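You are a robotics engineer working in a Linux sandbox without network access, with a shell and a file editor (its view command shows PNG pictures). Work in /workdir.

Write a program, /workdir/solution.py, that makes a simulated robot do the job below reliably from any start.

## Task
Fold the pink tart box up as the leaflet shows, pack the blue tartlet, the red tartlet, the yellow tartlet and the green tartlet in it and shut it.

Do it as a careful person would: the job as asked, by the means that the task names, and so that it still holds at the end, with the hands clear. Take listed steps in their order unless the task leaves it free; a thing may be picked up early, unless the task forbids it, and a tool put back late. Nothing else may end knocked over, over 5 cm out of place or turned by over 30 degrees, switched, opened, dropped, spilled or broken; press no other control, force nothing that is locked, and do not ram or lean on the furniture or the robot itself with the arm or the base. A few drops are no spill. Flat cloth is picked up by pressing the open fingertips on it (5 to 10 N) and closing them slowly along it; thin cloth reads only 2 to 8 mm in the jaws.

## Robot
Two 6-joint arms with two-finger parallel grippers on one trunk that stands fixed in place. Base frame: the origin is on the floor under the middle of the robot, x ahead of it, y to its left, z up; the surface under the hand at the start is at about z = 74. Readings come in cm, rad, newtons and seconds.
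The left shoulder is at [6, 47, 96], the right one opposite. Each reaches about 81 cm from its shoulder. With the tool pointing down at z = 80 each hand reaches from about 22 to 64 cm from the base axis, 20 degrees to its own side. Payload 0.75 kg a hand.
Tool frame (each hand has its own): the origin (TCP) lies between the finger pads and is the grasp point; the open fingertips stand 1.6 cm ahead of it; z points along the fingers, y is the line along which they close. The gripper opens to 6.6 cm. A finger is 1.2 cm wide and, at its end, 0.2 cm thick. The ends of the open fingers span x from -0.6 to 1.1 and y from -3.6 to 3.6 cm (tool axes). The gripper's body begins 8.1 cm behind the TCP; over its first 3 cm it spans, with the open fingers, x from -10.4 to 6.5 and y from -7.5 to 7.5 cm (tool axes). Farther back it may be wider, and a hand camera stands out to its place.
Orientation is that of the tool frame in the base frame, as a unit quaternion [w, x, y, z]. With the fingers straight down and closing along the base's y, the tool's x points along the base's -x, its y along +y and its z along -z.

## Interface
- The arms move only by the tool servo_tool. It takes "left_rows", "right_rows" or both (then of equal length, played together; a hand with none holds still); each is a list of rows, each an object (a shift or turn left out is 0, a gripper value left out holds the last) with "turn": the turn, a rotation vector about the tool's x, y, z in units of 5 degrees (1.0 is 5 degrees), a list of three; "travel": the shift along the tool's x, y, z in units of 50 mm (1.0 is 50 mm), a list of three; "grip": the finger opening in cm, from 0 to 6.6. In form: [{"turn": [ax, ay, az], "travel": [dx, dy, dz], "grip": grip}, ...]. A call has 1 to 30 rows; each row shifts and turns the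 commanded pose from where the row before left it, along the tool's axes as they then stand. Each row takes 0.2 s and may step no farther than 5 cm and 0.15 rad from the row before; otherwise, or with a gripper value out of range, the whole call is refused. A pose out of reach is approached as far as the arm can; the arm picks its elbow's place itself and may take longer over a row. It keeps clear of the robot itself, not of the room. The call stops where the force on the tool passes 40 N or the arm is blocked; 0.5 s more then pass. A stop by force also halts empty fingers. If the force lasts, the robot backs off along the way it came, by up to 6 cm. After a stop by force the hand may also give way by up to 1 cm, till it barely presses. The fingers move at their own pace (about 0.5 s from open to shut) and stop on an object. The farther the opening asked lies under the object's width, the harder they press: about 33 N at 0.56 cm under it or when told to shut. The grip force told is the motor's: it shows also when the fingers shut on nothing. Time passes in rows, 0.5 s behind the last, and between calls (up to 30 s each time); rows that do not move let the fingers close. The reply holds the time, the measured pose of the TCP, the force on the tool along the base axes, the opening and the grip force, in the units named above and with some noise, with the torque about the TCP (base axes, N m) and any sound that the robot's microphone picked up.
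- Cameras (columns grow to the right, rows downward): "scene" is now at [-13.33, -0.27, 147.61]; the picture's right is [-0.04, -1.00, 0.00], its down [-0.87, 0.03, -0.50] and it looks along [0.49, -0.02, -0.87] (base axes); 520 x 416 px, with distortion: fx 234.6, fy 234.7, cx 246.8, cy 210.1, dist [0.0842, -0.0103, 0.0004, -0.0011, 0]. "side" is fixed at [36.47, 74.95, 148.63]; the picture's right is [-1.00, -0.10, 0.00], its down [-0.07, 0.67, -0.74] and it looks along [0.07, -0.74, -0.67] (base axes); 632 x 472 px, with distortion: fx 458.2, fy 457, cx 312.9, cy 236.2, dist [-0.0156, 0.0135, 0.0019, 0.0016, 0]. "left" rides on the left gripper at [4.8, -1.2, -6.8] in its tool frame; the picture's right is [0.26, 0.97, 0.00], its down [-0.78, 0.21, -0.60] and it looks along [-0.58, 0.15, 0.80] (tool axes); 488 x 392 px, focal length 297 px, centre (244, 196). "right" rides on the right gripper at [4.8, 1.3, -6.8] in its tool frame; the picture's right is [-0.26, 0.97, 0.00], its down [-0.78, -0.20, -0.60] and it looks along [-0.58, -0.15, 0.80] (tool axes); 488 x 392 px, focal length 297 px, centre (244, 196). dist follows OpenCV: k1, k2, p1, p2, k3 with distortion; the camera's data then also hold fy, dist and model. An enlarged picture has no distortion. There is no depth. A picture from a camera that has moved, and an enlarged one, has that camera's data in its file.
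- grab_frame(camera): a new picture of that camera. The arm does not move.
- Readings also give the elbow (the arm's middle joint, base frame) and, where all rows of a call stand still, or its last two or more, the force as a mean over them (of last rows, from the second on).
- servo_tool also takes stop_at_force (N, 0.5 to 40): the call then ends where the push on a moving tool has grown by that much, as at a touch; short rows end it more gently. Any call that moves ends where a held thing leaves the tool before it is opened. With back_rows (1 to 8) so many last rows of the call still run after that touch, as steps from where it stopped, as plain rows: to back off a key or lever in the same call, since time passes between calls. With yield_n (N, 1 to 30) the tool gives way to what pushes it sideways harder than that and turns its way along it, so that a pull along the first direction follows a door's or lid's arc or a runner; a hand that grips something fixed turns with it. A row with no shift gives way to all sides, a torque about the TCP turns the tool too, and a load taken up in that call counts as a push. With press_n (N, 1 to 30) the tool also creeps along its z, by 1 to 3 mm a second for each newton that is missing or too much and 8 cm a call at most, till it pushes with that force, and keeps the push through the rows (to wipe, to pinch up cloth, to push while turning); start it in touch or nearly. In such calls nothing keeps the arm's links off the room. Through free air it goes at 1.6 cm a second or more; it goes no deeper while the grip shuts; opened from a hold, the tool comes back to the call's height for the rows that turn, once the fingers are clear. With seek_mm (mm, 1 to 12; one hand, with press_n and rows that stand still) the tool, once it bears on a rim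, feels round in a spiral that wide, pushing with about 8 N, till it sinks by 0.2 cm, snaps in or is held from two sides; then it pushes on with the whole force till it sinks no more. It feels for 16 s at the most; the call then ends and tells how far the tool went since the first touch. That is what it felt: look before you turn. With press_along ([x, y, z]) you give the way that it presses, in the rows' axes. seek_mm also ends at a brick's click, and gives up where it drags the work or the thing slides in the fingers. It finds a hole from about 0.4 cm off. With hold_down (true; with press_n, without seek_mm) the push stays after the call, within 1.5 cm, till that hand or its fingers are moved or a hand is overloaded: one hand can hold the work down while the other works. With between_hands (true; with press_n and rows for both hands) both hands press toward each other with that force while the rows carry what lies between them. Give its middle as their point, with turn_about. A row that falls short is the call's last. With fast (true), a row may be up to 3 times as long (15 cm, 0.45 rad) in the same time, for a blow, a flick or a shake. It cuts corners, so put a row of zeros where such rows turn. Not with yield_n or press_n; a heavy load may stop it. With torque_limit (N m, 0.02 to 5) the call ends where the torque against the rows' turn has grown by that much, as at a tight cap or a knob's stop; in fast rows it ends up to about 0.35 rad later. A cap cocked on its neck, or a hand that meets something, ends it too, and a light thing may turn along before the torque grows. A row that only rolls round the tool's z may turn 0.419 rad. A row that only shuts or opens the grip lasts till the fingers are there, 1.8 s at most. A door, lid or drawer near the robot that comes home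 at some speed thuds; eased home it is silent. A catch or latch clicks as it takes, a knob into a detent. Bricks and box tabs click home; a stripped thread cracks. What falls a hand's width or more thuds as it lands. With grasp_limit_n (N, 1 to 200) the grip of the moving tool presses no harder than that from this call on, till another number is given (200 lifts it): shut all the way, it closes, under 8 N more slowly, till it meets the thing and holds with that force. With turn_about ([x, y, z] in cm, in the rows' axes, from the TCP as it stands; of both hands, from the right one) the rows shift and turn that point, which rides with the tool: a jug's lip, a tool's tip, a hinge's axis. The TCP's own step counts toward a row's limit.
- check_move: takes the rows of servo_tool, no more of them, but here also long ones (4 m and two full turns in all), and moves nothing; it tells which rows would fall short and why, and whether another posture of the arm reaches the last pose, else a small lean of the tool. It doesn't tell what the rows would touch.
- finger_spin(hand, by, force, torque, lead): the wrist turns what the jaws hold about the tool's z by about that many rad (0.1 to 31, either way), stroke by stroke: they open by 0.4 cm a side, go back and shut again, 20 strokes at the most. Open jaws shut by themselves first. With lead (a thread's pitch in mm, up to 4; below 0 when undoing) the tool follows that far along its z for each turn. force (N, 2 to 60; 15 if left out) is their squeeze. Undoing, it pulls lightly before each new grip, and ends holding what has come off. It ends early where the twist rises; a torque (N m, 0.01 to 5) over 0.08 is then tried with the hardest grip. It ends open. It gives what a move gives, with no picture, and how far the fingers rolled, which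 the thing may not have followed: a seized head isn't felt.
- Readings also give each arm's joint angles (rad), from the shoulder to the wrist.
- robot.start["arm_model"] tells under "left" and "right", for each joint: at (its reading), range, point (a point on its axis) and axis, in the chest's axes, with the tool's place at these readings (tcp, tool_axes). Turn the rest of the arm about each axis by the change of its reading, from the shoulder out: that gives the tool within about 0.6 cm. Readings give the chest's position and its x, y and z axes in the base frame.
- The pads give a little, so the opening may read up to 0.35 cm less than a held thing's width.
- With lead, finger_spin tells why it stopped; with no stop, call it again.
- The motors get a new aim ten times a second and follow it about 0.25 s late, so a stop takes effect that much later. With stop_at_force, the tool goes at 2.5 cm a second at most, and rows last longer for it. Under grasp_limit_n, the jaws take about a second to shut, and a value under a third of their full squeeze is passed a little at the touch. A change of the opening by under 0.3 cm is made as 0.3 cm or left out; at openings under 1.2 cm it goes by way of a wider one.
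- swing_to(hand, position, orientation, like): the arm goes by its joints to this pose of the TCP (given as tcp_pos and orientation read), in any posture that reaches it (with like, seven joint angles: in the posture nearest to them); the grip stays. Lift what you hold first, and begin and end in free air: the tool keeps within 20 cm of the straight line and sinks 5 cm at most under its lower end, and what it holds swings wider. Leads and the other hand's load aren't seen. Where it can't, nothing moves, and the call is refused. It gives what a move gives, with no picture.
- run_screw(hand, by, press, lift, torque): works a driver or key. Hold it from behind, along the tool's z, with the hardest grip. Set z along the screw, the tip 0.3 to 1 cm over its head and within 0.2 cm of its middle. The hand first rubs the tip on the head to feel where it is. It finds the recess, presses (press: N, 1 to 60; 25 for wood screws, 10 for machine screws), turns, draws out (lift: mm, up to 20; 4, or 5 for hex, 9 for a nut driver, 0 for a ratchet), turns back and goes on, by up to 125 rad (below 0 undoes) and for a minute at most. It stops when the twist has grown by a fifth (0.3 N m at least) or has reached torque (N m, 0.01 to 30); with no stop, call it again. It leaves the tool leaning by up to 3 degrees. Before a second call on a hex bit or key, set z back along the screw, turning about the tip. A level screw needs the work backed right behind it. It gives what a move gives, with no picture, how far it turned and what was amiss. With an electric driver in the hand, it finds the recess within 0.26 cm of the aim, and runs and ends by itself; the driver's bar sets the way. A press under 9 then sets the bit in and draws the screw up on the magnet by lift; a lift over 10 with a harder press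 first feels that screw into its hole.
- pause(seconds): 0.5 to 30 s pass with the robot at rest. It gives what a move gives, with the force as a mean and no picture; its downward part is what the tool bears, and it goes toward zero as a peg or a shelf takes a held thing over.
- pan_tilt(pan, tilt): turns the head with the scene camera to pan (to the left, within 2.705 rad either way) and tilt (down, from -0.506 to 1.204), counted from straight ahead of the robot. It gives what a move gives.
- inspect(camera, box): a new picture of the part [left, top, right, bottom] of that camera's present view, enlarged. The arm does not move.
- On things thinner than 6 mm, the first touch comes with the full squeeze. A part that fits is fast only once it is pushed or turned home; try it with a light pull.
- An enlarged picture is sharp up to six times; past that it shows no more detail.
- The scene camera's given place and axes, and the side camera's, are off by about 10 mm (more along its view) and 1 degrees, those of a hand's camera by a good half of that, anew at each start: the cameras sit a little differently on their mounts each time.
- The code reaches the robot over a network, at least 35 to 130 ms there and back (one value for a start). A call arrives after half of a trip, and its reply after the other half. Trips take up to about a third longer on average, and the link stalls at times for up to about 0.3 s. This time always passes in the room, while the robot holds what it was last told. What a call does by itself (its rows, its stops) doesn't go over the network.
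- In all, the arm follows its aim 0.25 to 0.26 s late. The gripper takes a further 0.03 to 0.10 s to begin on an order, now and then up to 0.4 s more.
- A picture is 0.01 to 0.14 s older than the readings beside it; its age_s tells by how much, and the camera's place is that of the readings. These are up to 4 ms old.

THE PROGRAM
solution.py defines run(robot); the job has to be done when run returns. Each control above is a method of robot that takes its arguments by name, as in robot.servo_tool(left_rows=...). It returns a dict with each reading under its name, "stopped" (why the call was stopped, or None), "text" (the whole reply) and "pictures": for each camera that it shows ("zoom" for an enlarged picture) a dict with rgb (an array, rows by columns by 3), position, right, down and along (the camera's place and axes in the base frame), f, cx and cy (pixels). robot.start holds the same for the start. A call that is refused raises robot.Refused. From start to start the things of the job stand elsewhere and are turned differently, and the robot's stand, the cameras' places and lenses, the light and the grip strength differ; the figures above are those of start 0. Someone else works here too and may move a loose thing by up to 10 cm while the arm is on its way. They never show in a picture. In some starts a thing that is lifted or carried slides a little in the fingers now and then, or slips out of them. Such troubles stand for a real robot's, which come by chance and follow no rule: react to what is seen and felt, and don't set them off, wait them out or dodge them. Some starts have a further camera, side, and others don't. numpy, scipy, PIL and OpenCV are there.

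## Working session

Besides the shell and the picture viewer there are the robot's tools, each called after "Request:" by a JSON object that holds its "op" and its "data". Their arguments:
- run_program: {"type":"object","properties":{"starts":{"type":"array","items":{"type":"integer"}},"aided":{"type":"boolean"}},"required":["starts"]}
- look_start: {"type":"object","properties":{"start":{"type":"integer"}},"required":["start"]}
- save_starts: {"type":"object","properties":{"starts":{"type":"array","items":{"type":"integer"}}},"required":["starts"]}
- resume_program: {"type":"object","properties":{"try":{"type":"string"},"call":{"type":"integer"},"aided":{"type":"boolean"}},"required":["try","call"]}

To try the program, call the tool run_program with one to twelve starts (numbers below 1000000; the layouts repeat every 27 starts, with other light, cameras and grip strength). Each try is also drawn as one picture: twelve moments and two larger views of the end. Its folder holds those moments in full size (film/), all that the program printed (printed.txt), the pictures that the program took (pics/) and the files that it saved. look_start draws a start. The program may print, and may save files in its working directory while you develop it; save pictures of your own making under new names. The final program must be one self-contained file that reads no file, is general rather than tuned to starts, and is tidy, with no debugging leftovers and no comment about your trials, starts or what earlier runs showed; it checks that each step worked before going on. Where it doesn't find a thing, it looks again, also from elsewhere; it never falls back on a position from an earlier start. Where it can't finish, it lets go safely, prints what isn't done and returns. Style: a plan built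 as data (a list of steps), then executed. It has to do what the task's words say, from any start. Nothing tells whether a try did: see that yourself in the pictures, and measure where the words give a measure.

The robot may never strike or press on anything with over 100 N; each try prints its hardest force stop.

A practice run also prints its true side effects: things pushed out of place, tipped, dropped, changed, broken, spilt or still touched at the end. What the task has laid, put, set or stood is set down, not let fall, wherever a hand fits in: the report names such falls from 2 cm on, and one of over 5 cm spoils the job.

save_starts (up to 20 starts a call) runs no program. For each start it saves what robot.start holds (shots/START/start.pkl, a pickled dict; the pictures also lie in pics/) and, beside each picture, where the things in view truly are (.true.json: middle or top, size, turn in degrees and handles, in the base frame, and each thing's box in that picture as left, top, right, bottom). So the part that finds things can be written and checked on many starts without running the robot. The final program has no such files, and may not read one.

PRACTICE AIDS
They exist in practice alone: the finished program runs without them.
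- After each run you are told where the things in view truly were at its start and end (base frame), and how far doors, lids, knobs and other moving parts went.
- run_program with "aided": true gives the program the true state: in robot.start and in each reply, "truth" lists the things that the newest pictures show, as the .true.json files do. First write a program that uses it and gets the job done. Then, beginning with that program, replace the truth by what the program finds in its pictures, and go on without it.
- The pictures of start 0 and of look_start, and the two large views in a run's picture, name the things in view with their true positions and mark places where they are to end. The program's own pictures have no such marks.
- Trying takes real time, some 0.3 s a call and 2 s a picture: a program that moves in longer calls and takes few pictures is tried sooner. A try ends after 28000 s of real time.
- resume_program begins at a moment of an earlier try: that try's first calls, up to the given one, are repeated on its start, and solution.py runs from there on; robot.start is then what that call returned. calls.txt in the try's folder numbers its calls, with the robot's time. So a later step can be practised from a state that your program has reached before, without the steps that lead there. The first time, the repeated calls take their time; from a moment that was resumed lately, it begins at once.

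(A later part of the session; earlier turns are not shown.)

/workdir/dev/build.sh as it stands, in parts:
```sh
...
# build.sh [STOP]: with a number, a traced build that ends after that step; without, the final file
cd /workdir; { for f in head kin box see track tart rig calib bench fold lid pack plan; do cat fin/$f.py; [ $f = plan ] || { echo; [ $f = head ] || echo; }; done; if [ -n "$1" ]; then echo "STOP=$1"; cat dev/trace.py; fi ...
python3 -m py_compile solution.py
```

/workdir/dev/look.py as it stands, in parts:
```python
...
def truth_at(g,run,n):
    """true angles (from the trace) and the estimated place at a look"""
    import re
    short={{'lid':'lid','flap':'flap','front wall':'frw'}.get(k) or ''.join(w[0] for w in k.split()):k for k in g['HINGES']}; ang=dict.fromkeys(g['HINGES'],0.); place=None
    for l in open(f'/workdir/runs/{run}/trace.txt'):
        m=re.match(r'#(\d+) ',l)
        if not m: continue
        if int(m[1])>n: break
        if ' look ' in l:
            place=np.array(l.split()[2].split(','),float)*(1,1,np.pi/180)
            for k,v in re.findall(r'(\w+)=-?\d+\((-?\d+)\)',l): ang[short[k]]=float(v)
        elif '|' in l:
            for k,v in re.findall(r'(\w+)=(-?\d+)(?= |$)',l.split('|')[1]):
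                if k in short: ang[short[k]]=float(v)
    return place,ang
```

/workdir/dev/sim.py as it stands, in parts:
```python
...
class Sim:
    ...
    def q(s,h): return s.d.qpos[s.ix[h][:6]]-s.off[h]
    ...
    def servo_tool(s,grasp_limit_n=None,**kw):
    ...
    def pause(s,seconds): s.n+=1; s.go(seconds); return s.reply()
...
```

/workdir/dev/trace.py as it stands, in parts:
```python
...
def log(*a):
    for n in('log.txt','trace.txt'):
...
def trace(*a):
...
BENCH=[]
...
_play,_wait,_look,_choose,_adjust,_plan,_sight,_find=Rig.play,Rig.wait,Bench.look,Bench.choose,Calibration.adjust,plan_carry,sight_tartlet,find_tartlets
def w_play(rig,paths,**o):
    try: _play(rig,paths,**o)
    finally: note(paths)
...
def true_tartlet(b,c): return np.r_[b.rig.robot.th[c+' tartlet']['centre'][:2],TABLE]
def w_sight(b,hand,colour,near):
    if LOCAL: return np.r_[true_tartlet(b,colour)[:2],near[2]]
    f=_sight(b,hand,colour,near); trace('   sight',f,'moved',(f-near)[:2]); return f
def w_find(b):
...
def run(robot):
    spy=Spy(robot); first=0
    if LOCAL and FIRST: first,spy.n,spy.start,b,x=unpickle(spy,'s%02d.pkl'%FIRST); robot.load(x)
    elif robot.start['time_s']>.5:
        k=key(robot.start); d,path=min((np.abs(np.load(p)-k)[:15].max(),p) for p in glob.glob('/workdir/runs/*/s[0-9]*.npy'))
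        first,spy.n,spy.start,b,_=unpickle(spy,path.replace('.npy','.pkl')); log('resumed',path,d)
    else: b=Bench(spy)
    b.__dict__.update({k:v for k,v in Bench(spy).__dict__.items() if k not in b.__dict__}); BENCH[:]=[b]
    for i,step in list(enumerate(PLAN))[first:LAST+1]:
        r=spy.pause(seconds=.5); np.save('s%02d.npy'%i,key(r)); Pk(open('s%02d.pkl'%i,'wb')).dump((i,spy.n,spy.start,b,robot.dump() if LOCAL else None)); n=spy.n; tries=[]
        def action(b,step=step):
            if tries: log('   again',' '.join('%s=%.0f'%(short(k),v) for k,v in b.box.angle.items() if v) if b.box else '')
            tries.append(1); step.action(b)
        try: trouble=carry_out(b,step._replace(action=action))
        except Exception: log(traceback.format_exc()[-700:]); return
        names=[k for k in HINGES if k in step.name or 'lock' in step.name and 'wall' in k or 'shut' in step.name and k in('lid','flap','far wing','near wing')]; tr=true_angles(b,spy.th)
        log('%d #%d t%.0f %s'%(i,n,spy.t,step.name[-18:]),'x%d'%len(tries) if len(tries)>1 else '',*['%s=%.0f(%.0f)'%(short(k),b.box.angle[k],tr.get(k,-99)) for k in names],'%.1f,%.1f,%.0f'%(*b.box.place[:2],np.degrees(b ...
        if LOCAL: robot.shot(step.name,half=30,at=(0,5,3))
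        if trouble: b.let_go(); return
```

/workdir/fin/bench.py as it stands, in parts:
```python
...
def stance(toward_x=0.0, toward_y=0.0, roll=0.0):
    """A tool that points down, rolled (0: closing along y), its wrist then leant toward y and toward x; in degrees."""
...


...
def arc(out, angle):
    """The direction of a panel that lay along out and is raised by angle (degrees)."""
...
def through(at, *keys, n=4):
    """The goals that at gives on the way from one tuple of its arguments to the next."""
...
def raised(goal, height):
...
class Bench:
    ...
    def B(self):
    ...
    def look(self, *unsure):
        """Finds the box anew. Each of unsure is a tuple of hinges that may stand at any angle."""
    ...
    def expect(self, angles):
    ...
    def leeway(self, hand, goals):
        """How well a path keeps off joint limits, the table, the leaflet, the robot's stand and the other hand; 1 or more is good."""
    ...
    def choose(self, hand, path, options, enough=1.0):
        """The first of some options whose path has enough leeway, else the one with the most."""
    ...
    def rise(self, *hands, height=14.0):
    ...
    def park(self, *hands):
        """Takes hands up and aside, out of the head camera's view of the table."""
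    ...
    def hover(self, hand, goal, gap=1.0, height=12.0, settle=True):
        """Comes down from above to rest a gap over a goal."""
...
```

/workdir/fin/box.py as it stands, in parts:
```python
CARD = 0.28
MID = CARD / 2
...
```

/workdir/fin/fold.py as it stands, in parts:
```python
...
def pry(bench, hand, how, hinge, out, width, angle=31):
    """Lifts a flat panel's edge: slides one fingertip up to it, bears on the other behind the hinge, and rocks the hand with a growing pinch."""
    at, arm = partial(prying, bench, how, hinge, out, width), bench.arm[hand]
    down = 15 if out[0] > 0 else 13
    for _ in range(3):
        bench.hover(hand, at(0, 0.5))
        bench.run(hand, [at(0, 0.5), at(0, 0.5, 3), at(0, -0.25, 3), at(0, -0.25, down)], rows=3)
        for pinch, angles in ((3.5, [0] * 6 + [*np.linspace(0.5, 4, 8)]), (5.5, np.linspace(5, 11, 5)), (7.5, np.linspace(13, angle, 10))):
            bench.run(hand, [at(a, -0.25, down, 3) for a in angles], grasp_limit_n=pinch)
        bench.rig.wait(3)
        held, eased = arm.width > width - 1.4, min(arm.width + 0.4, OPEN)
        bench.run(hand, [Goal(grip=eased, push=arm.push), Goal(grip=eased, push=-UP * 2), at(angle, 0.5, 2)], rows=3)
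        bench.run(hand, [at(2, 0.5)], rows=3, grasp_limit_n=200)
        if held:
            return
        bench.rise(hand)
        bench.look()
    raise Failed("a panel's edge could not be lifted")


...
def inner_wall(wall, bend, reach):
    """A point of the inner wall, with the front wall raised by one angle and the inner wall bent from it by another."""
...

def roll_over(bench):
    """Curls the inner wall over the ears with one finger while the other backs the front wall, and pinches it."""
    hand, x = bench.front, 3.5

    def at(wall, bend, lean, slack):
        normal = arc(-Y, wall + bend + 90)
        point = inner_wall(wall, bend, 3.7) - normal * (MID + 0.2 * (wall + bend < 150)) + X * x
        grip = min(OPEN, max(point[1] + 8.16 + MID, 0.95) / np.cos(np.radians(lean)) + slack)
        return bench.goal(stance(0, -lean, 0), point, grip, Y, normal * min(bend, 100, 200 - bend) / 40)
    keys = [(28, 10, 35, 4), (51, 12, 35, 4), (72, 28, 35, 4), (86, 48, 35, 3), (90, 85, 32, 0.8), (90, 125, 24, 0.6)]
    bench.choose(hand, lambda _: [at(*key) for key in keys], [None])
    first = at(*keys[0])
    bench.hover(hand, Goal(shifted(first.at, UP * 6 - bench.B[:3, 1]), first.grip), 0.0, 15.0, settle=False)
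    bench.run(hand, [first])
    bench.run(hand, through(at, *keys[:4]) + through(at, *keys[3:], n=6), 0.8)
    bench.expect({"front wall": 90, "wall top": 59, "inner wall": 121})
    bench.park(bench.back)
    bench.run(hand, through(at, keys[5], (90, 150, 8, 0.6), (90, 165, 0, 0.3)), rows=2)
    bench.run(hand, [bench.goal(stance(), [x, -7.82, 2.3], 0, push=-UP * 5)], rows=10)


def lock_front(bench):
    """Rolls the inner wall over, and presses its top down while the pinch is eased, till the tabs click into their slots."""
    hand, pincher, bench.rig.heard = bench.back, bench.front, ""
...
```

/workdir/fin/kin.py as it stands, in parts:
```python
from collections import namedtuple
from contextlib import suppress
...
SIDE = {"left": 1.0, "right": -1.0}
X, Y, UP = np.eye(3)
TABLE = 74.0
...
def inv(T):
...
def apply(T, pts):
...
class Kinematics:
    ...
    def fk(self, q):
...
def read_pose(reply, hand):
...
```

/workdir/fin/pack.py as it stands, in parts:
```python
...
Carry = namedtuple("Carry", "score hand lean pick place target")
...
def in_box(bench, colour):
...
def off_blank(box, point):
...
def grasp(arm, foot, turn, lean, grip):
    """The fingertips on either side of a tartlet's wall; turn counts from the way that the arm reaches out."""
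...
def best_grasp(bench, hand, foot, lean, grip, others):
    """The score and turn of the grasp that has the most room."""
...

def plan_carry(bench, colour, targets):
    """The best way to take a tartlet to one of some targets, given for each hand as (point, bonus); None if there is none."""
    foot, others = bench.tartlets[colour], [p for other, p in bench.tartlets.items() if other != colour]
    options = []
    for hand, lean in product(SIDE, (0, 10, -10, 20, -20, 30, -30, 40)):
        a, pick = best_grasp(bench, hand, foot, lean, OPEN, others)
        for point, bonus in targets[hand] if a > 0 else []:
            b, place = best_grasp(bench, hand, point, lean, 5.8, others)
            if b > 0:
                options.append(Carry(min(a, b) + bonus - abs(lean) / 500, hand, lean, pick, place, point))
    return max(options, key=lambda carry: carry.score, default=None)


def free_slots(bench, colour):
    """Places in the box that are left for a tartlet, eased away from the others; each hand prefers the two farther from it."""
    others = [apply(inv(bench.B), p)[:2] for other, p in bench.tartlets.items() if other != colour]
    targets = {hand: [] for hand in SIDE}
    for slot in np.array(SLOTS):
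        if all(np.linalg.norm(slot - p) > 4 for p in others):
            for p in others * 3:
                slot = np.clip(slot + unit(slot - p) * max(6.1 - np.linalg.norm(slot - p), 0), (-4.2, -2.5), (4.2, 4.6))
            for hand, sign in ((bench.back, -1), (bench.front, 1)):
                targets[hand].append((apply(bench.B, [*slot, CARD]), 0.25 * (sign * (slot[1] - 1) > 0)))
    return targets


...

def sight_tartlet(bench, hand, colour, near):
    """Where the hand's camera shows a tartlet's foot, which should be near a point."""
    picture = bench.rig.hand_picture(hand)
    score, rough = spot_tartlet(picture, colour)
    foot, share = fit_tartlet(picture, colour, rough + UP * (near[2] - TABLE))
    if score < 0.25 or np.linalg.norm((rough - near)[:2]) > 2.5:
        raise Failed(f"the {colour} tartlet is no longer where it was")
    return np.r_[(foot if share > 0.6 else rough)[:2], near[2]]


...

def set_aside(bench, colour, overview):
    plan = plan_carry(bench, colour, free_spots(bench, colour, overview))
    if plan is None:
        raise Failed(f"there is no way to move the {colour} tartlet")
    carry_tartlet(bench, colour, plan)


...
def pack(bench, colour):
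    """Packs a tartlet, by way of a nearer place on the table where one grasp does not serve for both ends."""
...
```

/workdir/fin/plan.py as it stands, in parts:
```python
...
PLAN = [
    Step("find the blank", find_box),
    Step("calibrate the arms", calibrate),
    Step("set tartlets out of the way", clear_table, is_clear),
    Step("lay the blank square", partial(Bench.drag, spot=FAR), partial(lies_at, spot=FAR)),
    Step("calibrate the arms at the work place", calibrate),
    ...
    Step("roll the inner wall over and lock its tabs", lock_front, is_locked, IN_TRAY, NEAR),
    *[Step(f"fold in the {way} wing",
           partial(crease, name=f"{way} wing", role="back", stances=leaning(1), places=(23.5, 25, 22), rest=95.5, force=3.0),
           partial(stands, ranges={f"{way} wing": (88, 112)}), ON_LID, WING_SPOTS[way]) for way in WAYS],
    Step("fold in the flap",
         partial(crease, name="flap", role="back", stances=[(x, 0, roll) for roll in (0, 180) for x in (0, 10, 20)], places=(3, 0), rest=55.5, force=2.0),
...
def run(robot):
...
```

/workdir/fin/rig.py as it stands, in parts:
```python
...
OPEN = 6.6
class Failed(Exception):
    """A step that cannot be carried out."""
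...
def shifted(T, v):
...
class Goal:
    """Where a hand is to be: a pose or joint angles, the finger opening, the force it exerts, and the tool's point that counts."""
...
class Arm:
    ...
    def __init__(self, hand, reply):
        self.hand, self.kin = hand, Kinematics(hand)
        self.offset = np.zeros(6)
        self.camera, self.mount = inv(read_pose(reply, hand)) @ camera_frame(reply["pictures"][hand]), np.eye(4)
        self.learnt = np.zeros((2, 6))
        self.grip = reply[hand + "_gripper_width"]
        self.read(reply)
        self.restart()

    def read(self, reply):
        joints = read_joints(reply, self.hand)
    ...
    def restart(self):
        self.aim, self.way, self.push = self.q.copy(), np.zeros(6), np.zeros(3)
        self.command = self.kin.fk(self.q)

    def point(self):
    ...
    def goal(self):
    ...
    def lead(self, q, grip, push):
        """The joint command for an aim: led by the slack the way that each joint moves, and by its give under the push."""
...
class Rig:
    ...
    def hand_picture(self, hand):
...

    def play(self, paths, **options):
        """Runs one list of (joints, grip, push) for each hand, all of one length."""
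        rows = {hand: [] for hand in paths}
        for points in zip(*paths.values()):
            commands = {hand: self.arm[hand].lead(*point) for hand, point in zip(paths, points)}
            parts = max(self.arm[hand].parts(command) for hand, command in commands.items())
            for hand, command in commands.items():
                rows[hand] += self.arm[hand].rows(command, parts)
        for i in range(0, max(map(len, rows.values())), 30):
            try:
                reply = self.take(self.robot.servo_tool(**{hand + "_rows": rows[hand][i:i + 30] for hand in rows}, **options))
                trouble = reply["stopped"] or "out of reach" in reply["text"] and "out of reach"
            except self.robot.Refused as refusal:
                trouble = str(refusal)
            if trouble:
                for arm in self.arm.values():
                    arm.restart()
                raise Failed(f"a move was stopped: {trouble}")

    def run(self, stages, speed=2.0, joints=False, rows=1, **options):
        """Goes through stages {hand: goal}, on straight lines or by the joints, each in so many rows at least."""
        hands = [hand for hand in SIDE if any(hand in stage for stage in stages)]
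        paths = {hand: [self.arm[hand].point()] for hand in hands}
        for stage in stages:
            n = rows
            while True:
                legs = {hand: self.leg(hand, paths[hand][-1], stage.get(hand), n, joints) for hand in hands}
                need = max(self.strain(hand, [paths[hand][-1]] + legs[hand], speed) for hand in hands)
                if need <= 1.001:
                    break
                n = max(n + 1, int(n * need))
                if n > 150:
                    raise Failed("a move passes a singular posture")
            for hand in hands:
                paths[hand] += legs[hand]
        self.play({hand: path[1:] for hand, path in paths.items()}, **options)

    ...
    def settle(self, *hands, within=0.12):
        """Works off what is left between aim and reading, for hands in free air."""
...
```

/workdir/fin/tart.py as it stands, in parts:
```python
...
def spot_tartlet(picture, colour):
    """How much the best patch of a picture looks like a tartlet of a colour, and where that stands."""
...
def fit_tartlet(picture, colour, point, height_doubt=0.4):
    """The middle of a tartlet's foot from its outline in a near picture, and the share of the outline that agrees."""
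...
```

```bash
cd /workdir && python3 - <<'EOF'
s=open('fin/rig.py').read()
a=s.index('    def play(self'); b=s.index('    def run(self')
s=s[:a]+'''    def regain(self, hand):
        """Makes the place where a hand has got to its commanded pose, so that this is known again."""
        now = self.take(self.robot.pause(seconds=0.5))
        with suppress(self.robot.Refused):
            self.take(self.robot.swing_to(hand=hand, position=now[hand + "_tcp_pos"], orientation=now[hand + "_orientation"], like=now[hand + "_joint angles"]))
        self.arm[hand].command = read_pose(now, hand)

    def play(self, paths, resumes=2, **options):
        """Runs one list of (joints, grip, push) for each hand, all of one length. Takes the move up again where it was only interrupted."""
        rows, due = {hand: [] for hand in paths}, []
        for k, points in enumerate(zip(*paths.values())):
            commands = {hand: self.arm[hand].lead(*point) for hand, point in zip(paths, points)}
            parts = max(self.arm[hand].parts(command) for hand, command in commands.items())
            due += [k] * parts
            for hand, command in commands.items():
                rows[hand] += self.arm[hand].rows(command, parts)
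        for i in range(0, len(due), 30):
            reply = self.take(self.robot.servo_tool(**{hand + "_rows": rows[hand][i:i + 30] for hand in rows}, **options))
            stop, short = reply["stopped"], re.search(r"out of reach.*", reply["text"])
            if stop:
                for arm in self.arm.values():
                    arm.command = arm.kin.fk(arm.q)
                slipped = re.search(r"row (\\d+).*held thing left", stop)
                row = i + int(slipped[1]) - 1 if slipped else None
            elif short:
                for hand in paths:
                    self.regain(hand)
                row = min(i + 30, len(due)) - 1 if all(float(cm) < 1 for cm in re.findall(r"short by ([\\d.]+) cm", short[0])) else None
            else:
                continue
            if row is None or not resumes:
                for hand in SIDE if stop else paths:
                    self.arm[hand].restart()
                raise Failed(f"a move was cut short: {stop or short[0]}")
            rest = {hand: path[due[row]:] for hand, path in paths.items()}
            idle = {hand: [arm.point()] * (due[-1] + 1 - due[row]) for hand, arm in self.arm.items()}
            return self.play({**idle, **rest}, resumes - 1, **options)

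'''+s[b:]
s=s.replace('''        self.read(reply)
        self.restart()
''','''        self.read(reply)
        self.command = self.kin.fk(self.q)
        self.restart()
''')
s=s.replace('''        self.aim, self.way, self.push = self.q.copy(), np.zeros(6), np.zeros(3)
        self.command = self.kin.fk(self.q)
''','''        self.aim, self.way, self.push = self.q.copy(), np.zeros(6), np.zeros(3)
''')
open('fin/rig.py','w').write(s)
s=open('fin/kin.py').read()
s=s.replace("from collections","import re\nfrom collections")
open('fin/kin.py','w').write(s)

s=open('fin/fold.py').read()
s=s.replace("down = 15 if out[0] > 0 else 13","down = 15 if out[0] > 0 else 10.5")
s=s.replace("min(arm.width + 0.4, OPEN)","min(arm.width + 0.1, OPEN)")
s=s.replace("[Goal(grip=eased, push=arm.push), Goal(grip=eased, push=-UP * 2), at(angle, 0.5, 2)], rows=3)","[Goal(grip=eased, push=arm.push / 2), Goal(grip=eased, push=-UP), at(angle, 0.5, 1)], rows=3)")
a=s.index('def roll_over'); b=s.index('    bench.expect({"front wall": 90, "wall top": 59')
s=s[:a]+'''def roll_over(bench):
    """Curls the inner wall over the ears with one finger while the other backs the front wall, and pinches it."""
    hand, x, now = bench.front, 3.5, bench.box.angle

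    def at(wall, bend, lean, slack):
        normal = arc(-Y, wall + bend + 90)
        point = inner_wall(wall, bend, 3.7) - normal * (MID + 0.2 * (wall + bend < 150)) + X * x
        grip = min(OPEN, max(point[1] + 8.16 + MID, 0.95) / np.cos(np.radians(lean)) + slack)
        return bench.goal(stance(0, -lean, 0), point, grip, Y, normal * min(bend, 100, 200 - bend) / 40)

    def backing(wall):
        return bench.goal(stance(0, -50, 0), [x, -8.16, MID] + arc(-Y, wall) * 4.5 - arc(-Y, wall + 90) * MID, OPEN, -Y, Y * wall / 45)
    if now["wall top"] + now["inner wall"] < 55:
        keys = [(28, 10, 35, 4), (51, 12, 35, 4), (72, 28, 35, 4), (86, 48, 35, 3), (90, 85, 32, 0.8), (90, 125, 24, 0.6)]
        path, above = [at(*keys[0])] + through(at, *keys[:4]) + through(at, *keys[3:], n=6), UP * 6 - Y
    else:
        keys = [(90, 80, 35, 0.1), (90, 125, 24, 0.2)]
        path, above = through(backing, [now["front wall"] - 8], [88], n=8) + [at(*keys[0])] + through(at, *keys, n=7), UP * 4 - Y * 5
    bench.choose(hand, lambda _: path[::3], [None])
    bench.hover(hand, Goal(shifted(path[0].at, bench.B[:3, :3] @ above), path[0].grip), 0.0, 15.0, settle=False)
    bench.run(hand, [Goal(path[0].at)])
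    bench.run(hand, path[1:], 0.8)
'''+s[b:]
s=s.replace("through(at, keys[5], (90, 150","through(at, keys[-1], (90, 150")
open('fin/fold.py','w').write(s)

s=open('fin/pack.py').read()
a=s.index('def plan_carry'); b=s.index('def free_slots')
s=s[:a]+'''def carrying(bench, foot, plan, t):
    """The hand with a tartlet a share t of its way, no higher than it has to be."""
    walled = bench.locked and min(off_blank(bench.box, foot + (plan.target - foot) * u) for u in (max(t - 0.1, 0), min(t + 0.1, 1))) < 6
    point = foot + (plan.target - foot) * t + UP * (7 if walled else 3.6)
    return grasp(bench.arm[plan.hand], point, plan.pick + (plan.place - plan.pick) * t, plan.lean, 0.0)


def plan_carry(bench, colour, targets):
    """The best way to take a tartlet to one of some targets, given for each hand as (point, bonus); None if there is none."""
    foot, others = bench.tartlets[colour], [p for other, p in bench.tartlets.items() if other != colour]
    options = []
    for hand, lean in product(SIDE, (0, 10, -10, 20, -20, 30, -30, 40)):
        a, pick = best_grasp(bench, hand, foot, lean, OPEN, others)
        for point, bonus in targets[hand] if a > 0 else []:
            b, place = best_grasp(bench, hand, point, lean, 5.8, others)
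            plan = Carry(min(a, b) + bonus - abs(lean) / 500, hand, lean, pick, place, point)
            if b > 0 and bench.leeway(hand, [carrying(bench, foot, plan, t) for t in np.linspace(0, 1, 11)]).min() > 0:
                options.append(plan)
    return max(options, key=lambda plan: plan.score, default=None)


'''+s[b:]
a=s.index('def sight_tartlet'); b=s.index('def set_aside')
s=s[:a]+'''def sight_tartlet(bench, hand, colour, near, within):
    """Where the hand's camera shows a tartlet's foot, which has to be near a point."""
    picture = bench.rig.hand_picture(hand)
    score, rough = spot_tartlet(picture, colour)
    foot, share = fit_tartlet(picture, colour, rough + UP * (near[2] - TABLE))
    foot = np.r_[(foot if share > 0.6 else rough)[:2], near[2]]
    if score < 0.25 or np.linalg.norm(foot - near) > within:
        raise Failed(f"the {colour} tartlet is no longer where it was")
    return foot


def take_tartlet(bench, colour, plan):
    """Takes a tartlet lightly by its wall; gives the place where it stood."""
    hand, arm = plan.hand, bench.arm[plan.hand]
    foot = bench.tartlets[colour] + UP * CARD * in_box(bench, colour)
    take = grasp(arm, foot, plan.pick, plan.lean, OPEN)
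    sight = Goal(shifted(take.at, -(take.at @ arm.camera)[:3, 2] * 6), OPEN)
    bench.hover(hand, raised(sight, max(take.at[2, 3] + 4.5 - sight.at[2, 3], 0)), 0.0, 12.0, settle=False)
    foot = sight_tartlet(bench, hand, colour, foot, 2.5)
    take = grasp(arm, foot, plan.pick, plan.lean, OPEN)
    bench.run(hand, [raised(take, 3.3)])
    bench.rig.settle(hand)
    sight_tartlet(bench, hand, colour, foot, 0.8)
    bench.run(hand, [take], 0.8)
    bench.rig.settle(hand)
    bench.run(hand, [Goal(grip=0.0)], rows=8, grasp_limit_n=5)
    if not 4.7 < arm.width < 5.7:
        raise Failed(f"the {colour} tartlet is not between the fingers")
    return foot


def set_down(bench, plan):
    hand = plan.hand
    put = grasp(bench.arm[hand], plan.target + UP * 0.1, plan.place, plan.lean, 0.0)
    bench.run(hand, [raised(put, 3)], 1.2)
    bench.rig.settle(hand)
    bench.run(hand, [put], 0.5)
    bench.run(hand, [Goal(grip=5.85)] * 3)
    bench.run(hand, [Goal(shifted(put.at, UP * 8))], 1.5, grasp_limit_n=200)
    bench.park(hand)


def carry_tartlet(bench, colour, plan):
    """Carries a tartlet to the plan's target and sets it down; back where it stood if something goes wrong on the way."""
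    hand, arm, box = plan.hand, bench.arm[plan.hand], bench.B
    foot = take_tartlet(bench, colour, plan)
    try:
        for shares, speed in (([0], 1.0), ((0.1, 0.2, 0.3, 0.4, 0.5), 1.6), ((0.6, 0.7, 0.8, 0.9, 1), 1.6)):
            bench.run(hand, [carrying(bench, foot, plan, t) for t in shares], speed, joints=shares[0] > 0)
            if arm.width < 4.5:
                raise Failed(f"the {colour} tartlet has slipped from the fingers")
        if plan.target[2] > TABLE:
            bench.look()
            plan = plan._replace(target=apply(bench.B @ inv(box), plan.target))
            bench.run(hand, [carrying(bench, foot, plan, 1)], 1.2)
    except Failed:
        if arm.width > 4.5:
            bench.rise(hand, height=9.5)
            bench.run(hand, [grasp(arm, foot + UP * 7, plan.pick, plan.lean, 0.0)], 1.6, joints=True)
            set_down(bench, plan._replace(target=foot, place=plan.pick))
        raise
    set_down(bench, plan)


'''+s[b:]
open('fin/pack.py','w').write(s)

s=open('fin/plan.py').read()
s=s.replace('f"fold in the {way} wing"','f"crease the {way} wing"').replace('"fold in the flap"','"crease the flap"')
open('fin/plan.py','w').write(s)

s=open('dev/trace.py').read()
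s=s.replace("def w_play(rig,paths,**o):\n    try: _play(rig,paths,**o)","def w_play(rig,paths,*a,**o):\n    try: _play(rig,paths,*a,**o)")
s=s.replace("def w_sight(b,hand,colour,near):","def w_sight(b,hand,colour,near,within):").replace("f=_sight(b,hand,colour,near);","f=_sight(b,hand,colour,near,within);")
s=s.replace("log('resumed',path,d)\n","""log('resumed',path,d)
        if d>.01:
            BENCH[:]=[b]; b.holding=None
            for h,a in b.arm.items(): b.rig.regain(h); a.restart(); a.grip=a.width
            b.park(*SIDE); PLAN[first].check(b)
""")
s=s.replace("for p in glob.glob('/workdir/runs/*/s[0-9]*.npy'))","for p in glob.glob(open('/workdir/dev/resume').read().strip() or '/workdir/runs/*/s[0-9]*.npy'))")
open('dev/trace.py','w').write(s)
EOF
echo "/workdir/runs/052_start9/s12.npy" > dev/resume; dev/build.sh 12; K=0.011 LOAD=.1 NOEW=1 BOX="(39.8,-4,0.026)" TO=20 python3 dev/sim.py 25 2>&1 | tail -18 | cut -c1-160
```

```text
14 #276 t557 ease the near wing  nw=95(95) 40.5,-2.1,3 
15 #299 t600 crease the flap  flap=57(57) 40.4,-2.2,3 
   plan blue [41.1 41. ] 1.14 left 20 40 0 [43.62 -4.4 ] 1s
16 #323 t642 k the blue tartlet  40.4,-2.6,4 
   plan red [51. 37.] 0.97 left 10 0 40 [37.43 -4.79] 1s
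17 #345 t672 ck the red tartlet  40.3,-2.7,4 
   plan yellow [ 31.8 -40.3] 1.18 right 10 60 70 [36.94  1.4 ] 0s
18 #364 t703 the yellow tartlet  40.2,-2.7,4 
   plan green [ 42.1 -41.3] 1.06 right 10 0 0 [43.   1.8] 0s
19 #384 t733  the green tartlet  40.2,-2.7,4 
   again ns=90 nfe=88 nbe=88 fs=93 ffe=90 fbe=91 frw=90 wt=90 iw=90 bw=51 lid=39 flap=63 nw=95 fw=94
   again ns=90 nfe=88 nbe=88 fs=93 ffe=90 fbe=91 frw=90 wt=90 iw=90 bw=52 lid=48 flap=63 nw=95 fw=94
   FAILED the left arm does not reach [43. -1. 98.] @ leg:654<rise:875<park:897<lay_lid:
   FAILED the left arm does not reach [43. -1. 98.] @ leg:654<rise:875<park:897<let_go:9
   FAILED the left arm does not reach [43. -1. 98.] @ leg:654<rise:875<park:897<let_go:9
   FAILED the left arm does not reach [43. -1. 98.] @ leg:654<rise:875<park:897<let_go:9
20 #403 t992 l and shut the lid x3 bw=88(88) lid=91(91) flap=87(87) fw=94(94) nw=95(95) 42.4,-7.4,-5 
== sim 25 time 992 calls 503 pics 0 real 161
```

```bash
cd /workdir; ls; wc -l fin/*; cat dev/build.sh; cat dev/resume
```

```text
__pycache__
dev
fin
keep
pics
runs
shots
snap
solution.py
start0
  291 fin/bench.py
  102 fin/box.py
   57 fin/calib.py
  205 fin/fold.py
    1 fin/head.py
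  123 fin/kin.py
  110 fin/lid.py
  232 fin/pack.py
  133 fin/plan.py
  225 fin/rig.py
   39 fin/see.py
   67 fin/tart.py
  105 fin/track.py
 1690 total
#!/bin/bash
# build.sh [STOP]: with a number, a traced build that ends after that step; without, the final file
cd /workdir; { for f in head kin box see track tart rig calib bench fold lid pack plan; do cat fin/$f.py; [ $f = plan ] || { echo; [ $f = head ] || echo; }; done; if [ -n "$1" ]; then echo "STOP=$1"; cat dev/trace.py; fi; } > solution.py
python3 -m py_compile solution.py
/workdir/runs/052_start9/s12.npy
```

```bash
cd /workdir/fin; cat head.py kin.py box.py
```

```text
"""Folds the pink tart box up, packs four tartlets in it and shuts it. Lengths are in cm, forces in N."""
import re
from collections import namedtuple
from contextlib import suppress
from functools import partial
from itertools import product

import cv2
import numpy as np
from numpy.lib.stride_tricks import sliding_window_view
from scipy.ndimage import gaussian_filter1d, map_coordinates
from scipy.optimize import least_squares
from scipy.spatial import cKDTree
from scipy.spatial.distance import cdist
from scipy.spatial.transform import Rotation

SIDE = {"left": 1.0, "right": -1.0}
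X, Y, UP = np.eye(3)
TABLE = 74.0


def unit(v):
    v = np.asarray(v, float)
    return v / np.linalg.norm(v)


def rot(v):
    return cv2.Rodrigues(np.asarray(v, float))[0]


def rotvec(R):
    return Rotation.from_matrix(R).as_rotvec()


def frame(R=np.eye(3), p=(0, 0, 0)):
    T = np.eye(4)
    T[:3, :3], T[:3, 3] = R, p
    return T


def inv(T):
    return frame(T[:3, :3].T, -T[:3, :3].T @ T[:3, 3])


def apply(T, pts):
    return np.asarray(pts, float) @ T[:3, :3].T + T[:3, 3]


def wrap(a):
    return (a + np.pi) % (2 * np.pi) - np.pi


def rx(a):
    c, s = np.cos(a), np.sin(a)
    return np.array([[1, 0, 0], [0, c, -s], [0, s, c]])


def ry(a):
    c, s = np.cos(a), np.sin(a)
    return np.array([[c, 0, s], [0, 1, 0], [-s, 0, c]])


def rz(a):
    c, s = np.cos(a), np.sin(a)
    return np.array([[c, -s, 0], [s, c, 0], [0, 0, 1]])


class Kinematics:
    """Closed-form model of one arm: yaw, shoulder, elbow, forearm roll, wrist pitch, wrist roll."""
    UPPER, BEND, FORE, HAND = 30.594, 0.1974, 30.0, 19.98
    LOW = np.array([-3.054, -1.815, 0.035, -3.054, -1.832, -3.054])
    HIGH = np.array([3.054, 1.221, 3.106, 3.054, 2.199, 3.054])

    def __init__(self, hand):
        self.s = -SIDE[hand]
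        self.shoulder = np.array([6.0, 47.0 * SIDE[hand], 96.0])

    def chain(self, q):
        """Elbow, wrist and the tool's frame."""
        A = rz(self.s * q[0])
        elbow = self.shoulder + A @ ry(q[1] + self.BEND) @ [0, 0, self.UPPER]
        F = A @ ry(q[1] + q[2])
        wrist = elbow + F[:, 2] * self.FORE
        R = F @ rz(self.s * q[3]) @ ry(q[4]) @ rz(self.s * q[5])
        return elbow, wrist, frame(R, wrist + R[:, 2] * self.HAND)

    def fk(self, q):
        return self.chain(q)[2]

    def ik(self, T, near=None):
        """Joint angles for a tool frame, or None where the wrist is out of reach."""
        w = T[:3, 3] - T[:3, 2] * self.HAND - self.shoulder
        yaw, r, d = np.arctan2(w[1], w[0]), np.hypot(w[0], w[1]), np.linalg.norm(w)
        c = (d * d - self.UPPER ** 2 - self.FORE ** 2) / (2 * self.UPPER * self.FORE)
        if abs(c) > 1:
            return None
        fold = np.arccos(c)
        lean = np.arctan2(r, w[2]) - np.arctan2(self.FORE * np.sin(fold), self.UPPER + self.FORE * c)
        q1, q2 = lean - self.BEND, fold + self.BEND
        W = (rz(yaw) @ ry(q1 + q2)).T @ T[:3, :3]
        a, b, g = np.arctan2(W[1, 2], W[0, 2]), np.arccos(np.clip(W[2, 2], -1, 1)), np.arctan2(W[2, 1], -W[2, 0])
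        options = [np.array([self.s * yaw, q1, q2, self.s * a, b, self.s * g]),
                   np.array([self.s * yaw, q1, q2, self.s * wrap(a + np.pi), -b, self.s * wrap(g + np.pi)])]
        if near is None:
            return options[0]
        return min(options, key=lambda o: np.abs(o - near).sum() + 9 * np.any((o < self.LOW - 0.08) | (o > self.HIGH + 0.08)))

    def jacobian(self, q):
        T = self.fk(q)
        J = np.zeros((6, 6))
        for j in range(6):
            U = self.fk(q + 1e-5 * np.eye(6)[j])
            D = U[:3, :3] @ T[:3, :3].T
            J[:, j] = np.r_[U[:3, 3] - T[:3, 3], D[2, 1], D[0, 2], D[1, 0]] / 1e-5
        return J


def read_pose(reply, hand):
    w, x, y, z = reply[hand + "_orientation"]
    return frame(Rotation.from_quat([x, y, z, w]).as_matrix(), reply[hand + "_tcp_pos"])


def read_joints(reply, hand):
    return np.delete(np.array(reply[hand + "_joint angles"], float), 2)
CARD = 0.28
MID = CARD / 2
WING = [(7.7, 14.5), (8.7, 14.65), (9.9, 15.5), (11.3, 17.3), (12.55, 19.7), (12.55, 26.55), (7.7, 28.45)]
EAR = [(8.35, 7.82), (13.7, 7.82), (13.7, 11.7), (12.7, 13.7), (8.35, 13.7)]
HALF = ([(0, -19.87), (2.8, -19.87), (2.9, -20.19), (6.0, -20.19), (6.15, -19.87), (7.7, -19.87), (7.7, -13.86), (8.16, -13.86),
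         (8.35, -13.7), (12.7, -13.7), (13.7, -11.7), (13.7, -7.82), (13.87, -7.82), (13.87, 7.82), (13.7, 7.82), (13.7, 11.7),
         (12.7, 13.7), (8.35, 13.7), (8.16, 13.86), (7.7, 13.86)] + WING + [(7.7, 29.16), (7.2, 29.16), (6.1, 33.95), (0, 33.95)])
OUTLINE = np.array(HALF + [(-x, y) for x, y in HALF[-2:0:-1]])
WAYS = {"far": 1, "near": -1}
ENDS = {"front": -1, "back": 1}


def along_outline(polygon, step=0.5):
    """Points along an anticlockwise polygon, and the outward normals there."""
    points, normals = [], []
    for a, b in zip(polygon, np.roll(polygon, -1, 0)):
        length = np.linalg.norm(b - a)
        if length >= 0.8:
            n = int(length / step)
            points += list(a + ((np.arange(n) + 0.5) / n)[:, None] * (b - a))
            normals += [np.array([b[1] - a[1], a[0] - b[0]]) / length] * n
    return tuple(np.c_[v, np.zeros(len(v))] for v in (points, normals))


def band(half, y0, y1):
    return [(-half, y0), (half, y0), (half, y1), (-half, y1)]


class Panel:
    """A piece of the flat blank, hinged to its parent on a line through root, from which it extends along out."""

    def __init__(self, parent, root, out, corners):
        corners = np.array(corners, float)
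        if cv2.contourArea(corners.astype("f4"), True) < 0:
            corners = corners[::-1]
        self.parent, self.root, self.out = parent, np.array([*root, MID]), out
        self.corners = np.c_[corners, np.full(len(corners), MID)]
        self.width = ((self.corners - self.root) @ out).max()
        self.rim, self.rim_out = along_outline(corners, 0.6)
        normals = np.cross(np.roll(self.corners, -1, 0) - self.corners, UP)
        self.normals = np.r_[[UP, -UP], normals].astype("f4")
        self.levels = np.r_[CARD, 0, (normals * self.corners).sum(1)].astype("f4")


PANELS = {"base": Panel(None, (0, 0), Y, band(8.16, -8.16, 8.16)),
          "front wall": Panel("base", (0, -8.16), -Y, band(8.16, -13.86, -8.16)),
          "wall top": Panel("front wall", (0, -13.86), -Y, band(7.7, -14.53, -13.86)),
          "inner wall": Panel("wall top", (0, -14.53), -Y, band(7.7, -19.87, -14.53)),
          "back wall": Panel("base", (0, 8.16), Y, band(8.16, 8.16, 13.86)),
          "lid": Panel("back wall", (0, 13.86), Y, band(7.7, 13.86, 29.16)),
          "flap": Panel("lid", (0, 29.16), Y, [(-7.2, 29.16), (7.2, 29.16), (6.1, 33.95), (-6.1, 33.95)]),
          **{f"{way} side": Panel("base", (s * 8.16, 0), s * X, np.array(band(2.855, -7.82, 7.82)) + (s * 11.015, 0)) for way, s in WAYS.items()},
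          **{f"{way} {end} ear": Panel(f"{way} side", (0, e * 7.82), e * Y, np.array(EAR) * (s, e)) for way, s in WAYS.items() for end, e in ENDS.items()},
          **{f"{way} wing": Panel("lid", (s * 7.7, 0), s * X, np.array(WING) * (s, 1)) for way, s in WAYS.items()}}
HINGES = list(PANELS)[1:]


def printed_faces(name):
    """Which faces of a panel are pink: the two large ones and the folds, but not the cut edges."""
    panel = PANELS[name]
    middles = (panel.corners + np.roll(panel.corners, -1, 0)) / 2
    hinged = [other for other in map(PANELS.get, HINGES) if other is panel or other.parent == name]
    return np.r_[True, True, np.any([np.abs((middles - other.root) @ other.out) < 0.01 for other in hinged], 0)]


PRINTED = {name: printed_faces(name) for name in PANELS}


class Box:
    """The box's place and its hinges' angles in degrees. Its y runs to the lid and its x away from the robot."""

    def __init__(self, x, y, yaw, angle=None):
        self.place = np.array([x, y, yaw], float)
        self.angle = dict(angle or dict.fromkeys(HINGES, 0.0))
        self.frame = frame(rz(yaw) @ np.diag([np.sign(np.cos(yaw)), 1, 1]), [x, y, TABLE])

    def bent(self, angles):
        return Box(*self.place, {**self.angle, **angles})

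    def frames(self):
        frames = {"base": self.frame}
        for name in HINGES:
            panel = PANELS[name]
            R = rot(np.array([panel.out[1], -panel.out[0], 0]) * np.radians(self.angle[name]))
            frames[name] = frames[panel.parent] @ frame(R, panel.root - R @ panel.root)
        return frames

    def lowest(self):
        return min(apply(T, PANELS[name].corners)[:, 2].min() for name, T in self.frames().items())

    def cast(self, eye, rays):
        """For each ray the number of the panel that it meets first (-1 for none), and whether on a printed face."""
        depth, hit, face = np.full(len(rays), np.inf), np.full(len(rays), -1), np.zeros(len(rays), bool)
        for i, (name, T) in enumerate(self.frames().items()):
            panel = PANELS[name]
            slope = (panel.normals @ T[:3, :3].T @ rays.T).astype("f4") + 1e-9
            t = (panel.levels - panel.normals @ apply(inv(T), eye)).astype("f4")[:, None] / slope
            enter = np.where(slope < 0, t, -np.inf)
            first = enter.max(0)
            nearer = (first < np.where(slope > 0, t, np.inf).min(0)) & (first < depth)
            depth[nearer], hit[nearer], face[nearer] = first[nearer], i, PRINTED[name][enter[:, nearer].argmax(0)]
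        return hit, face
```

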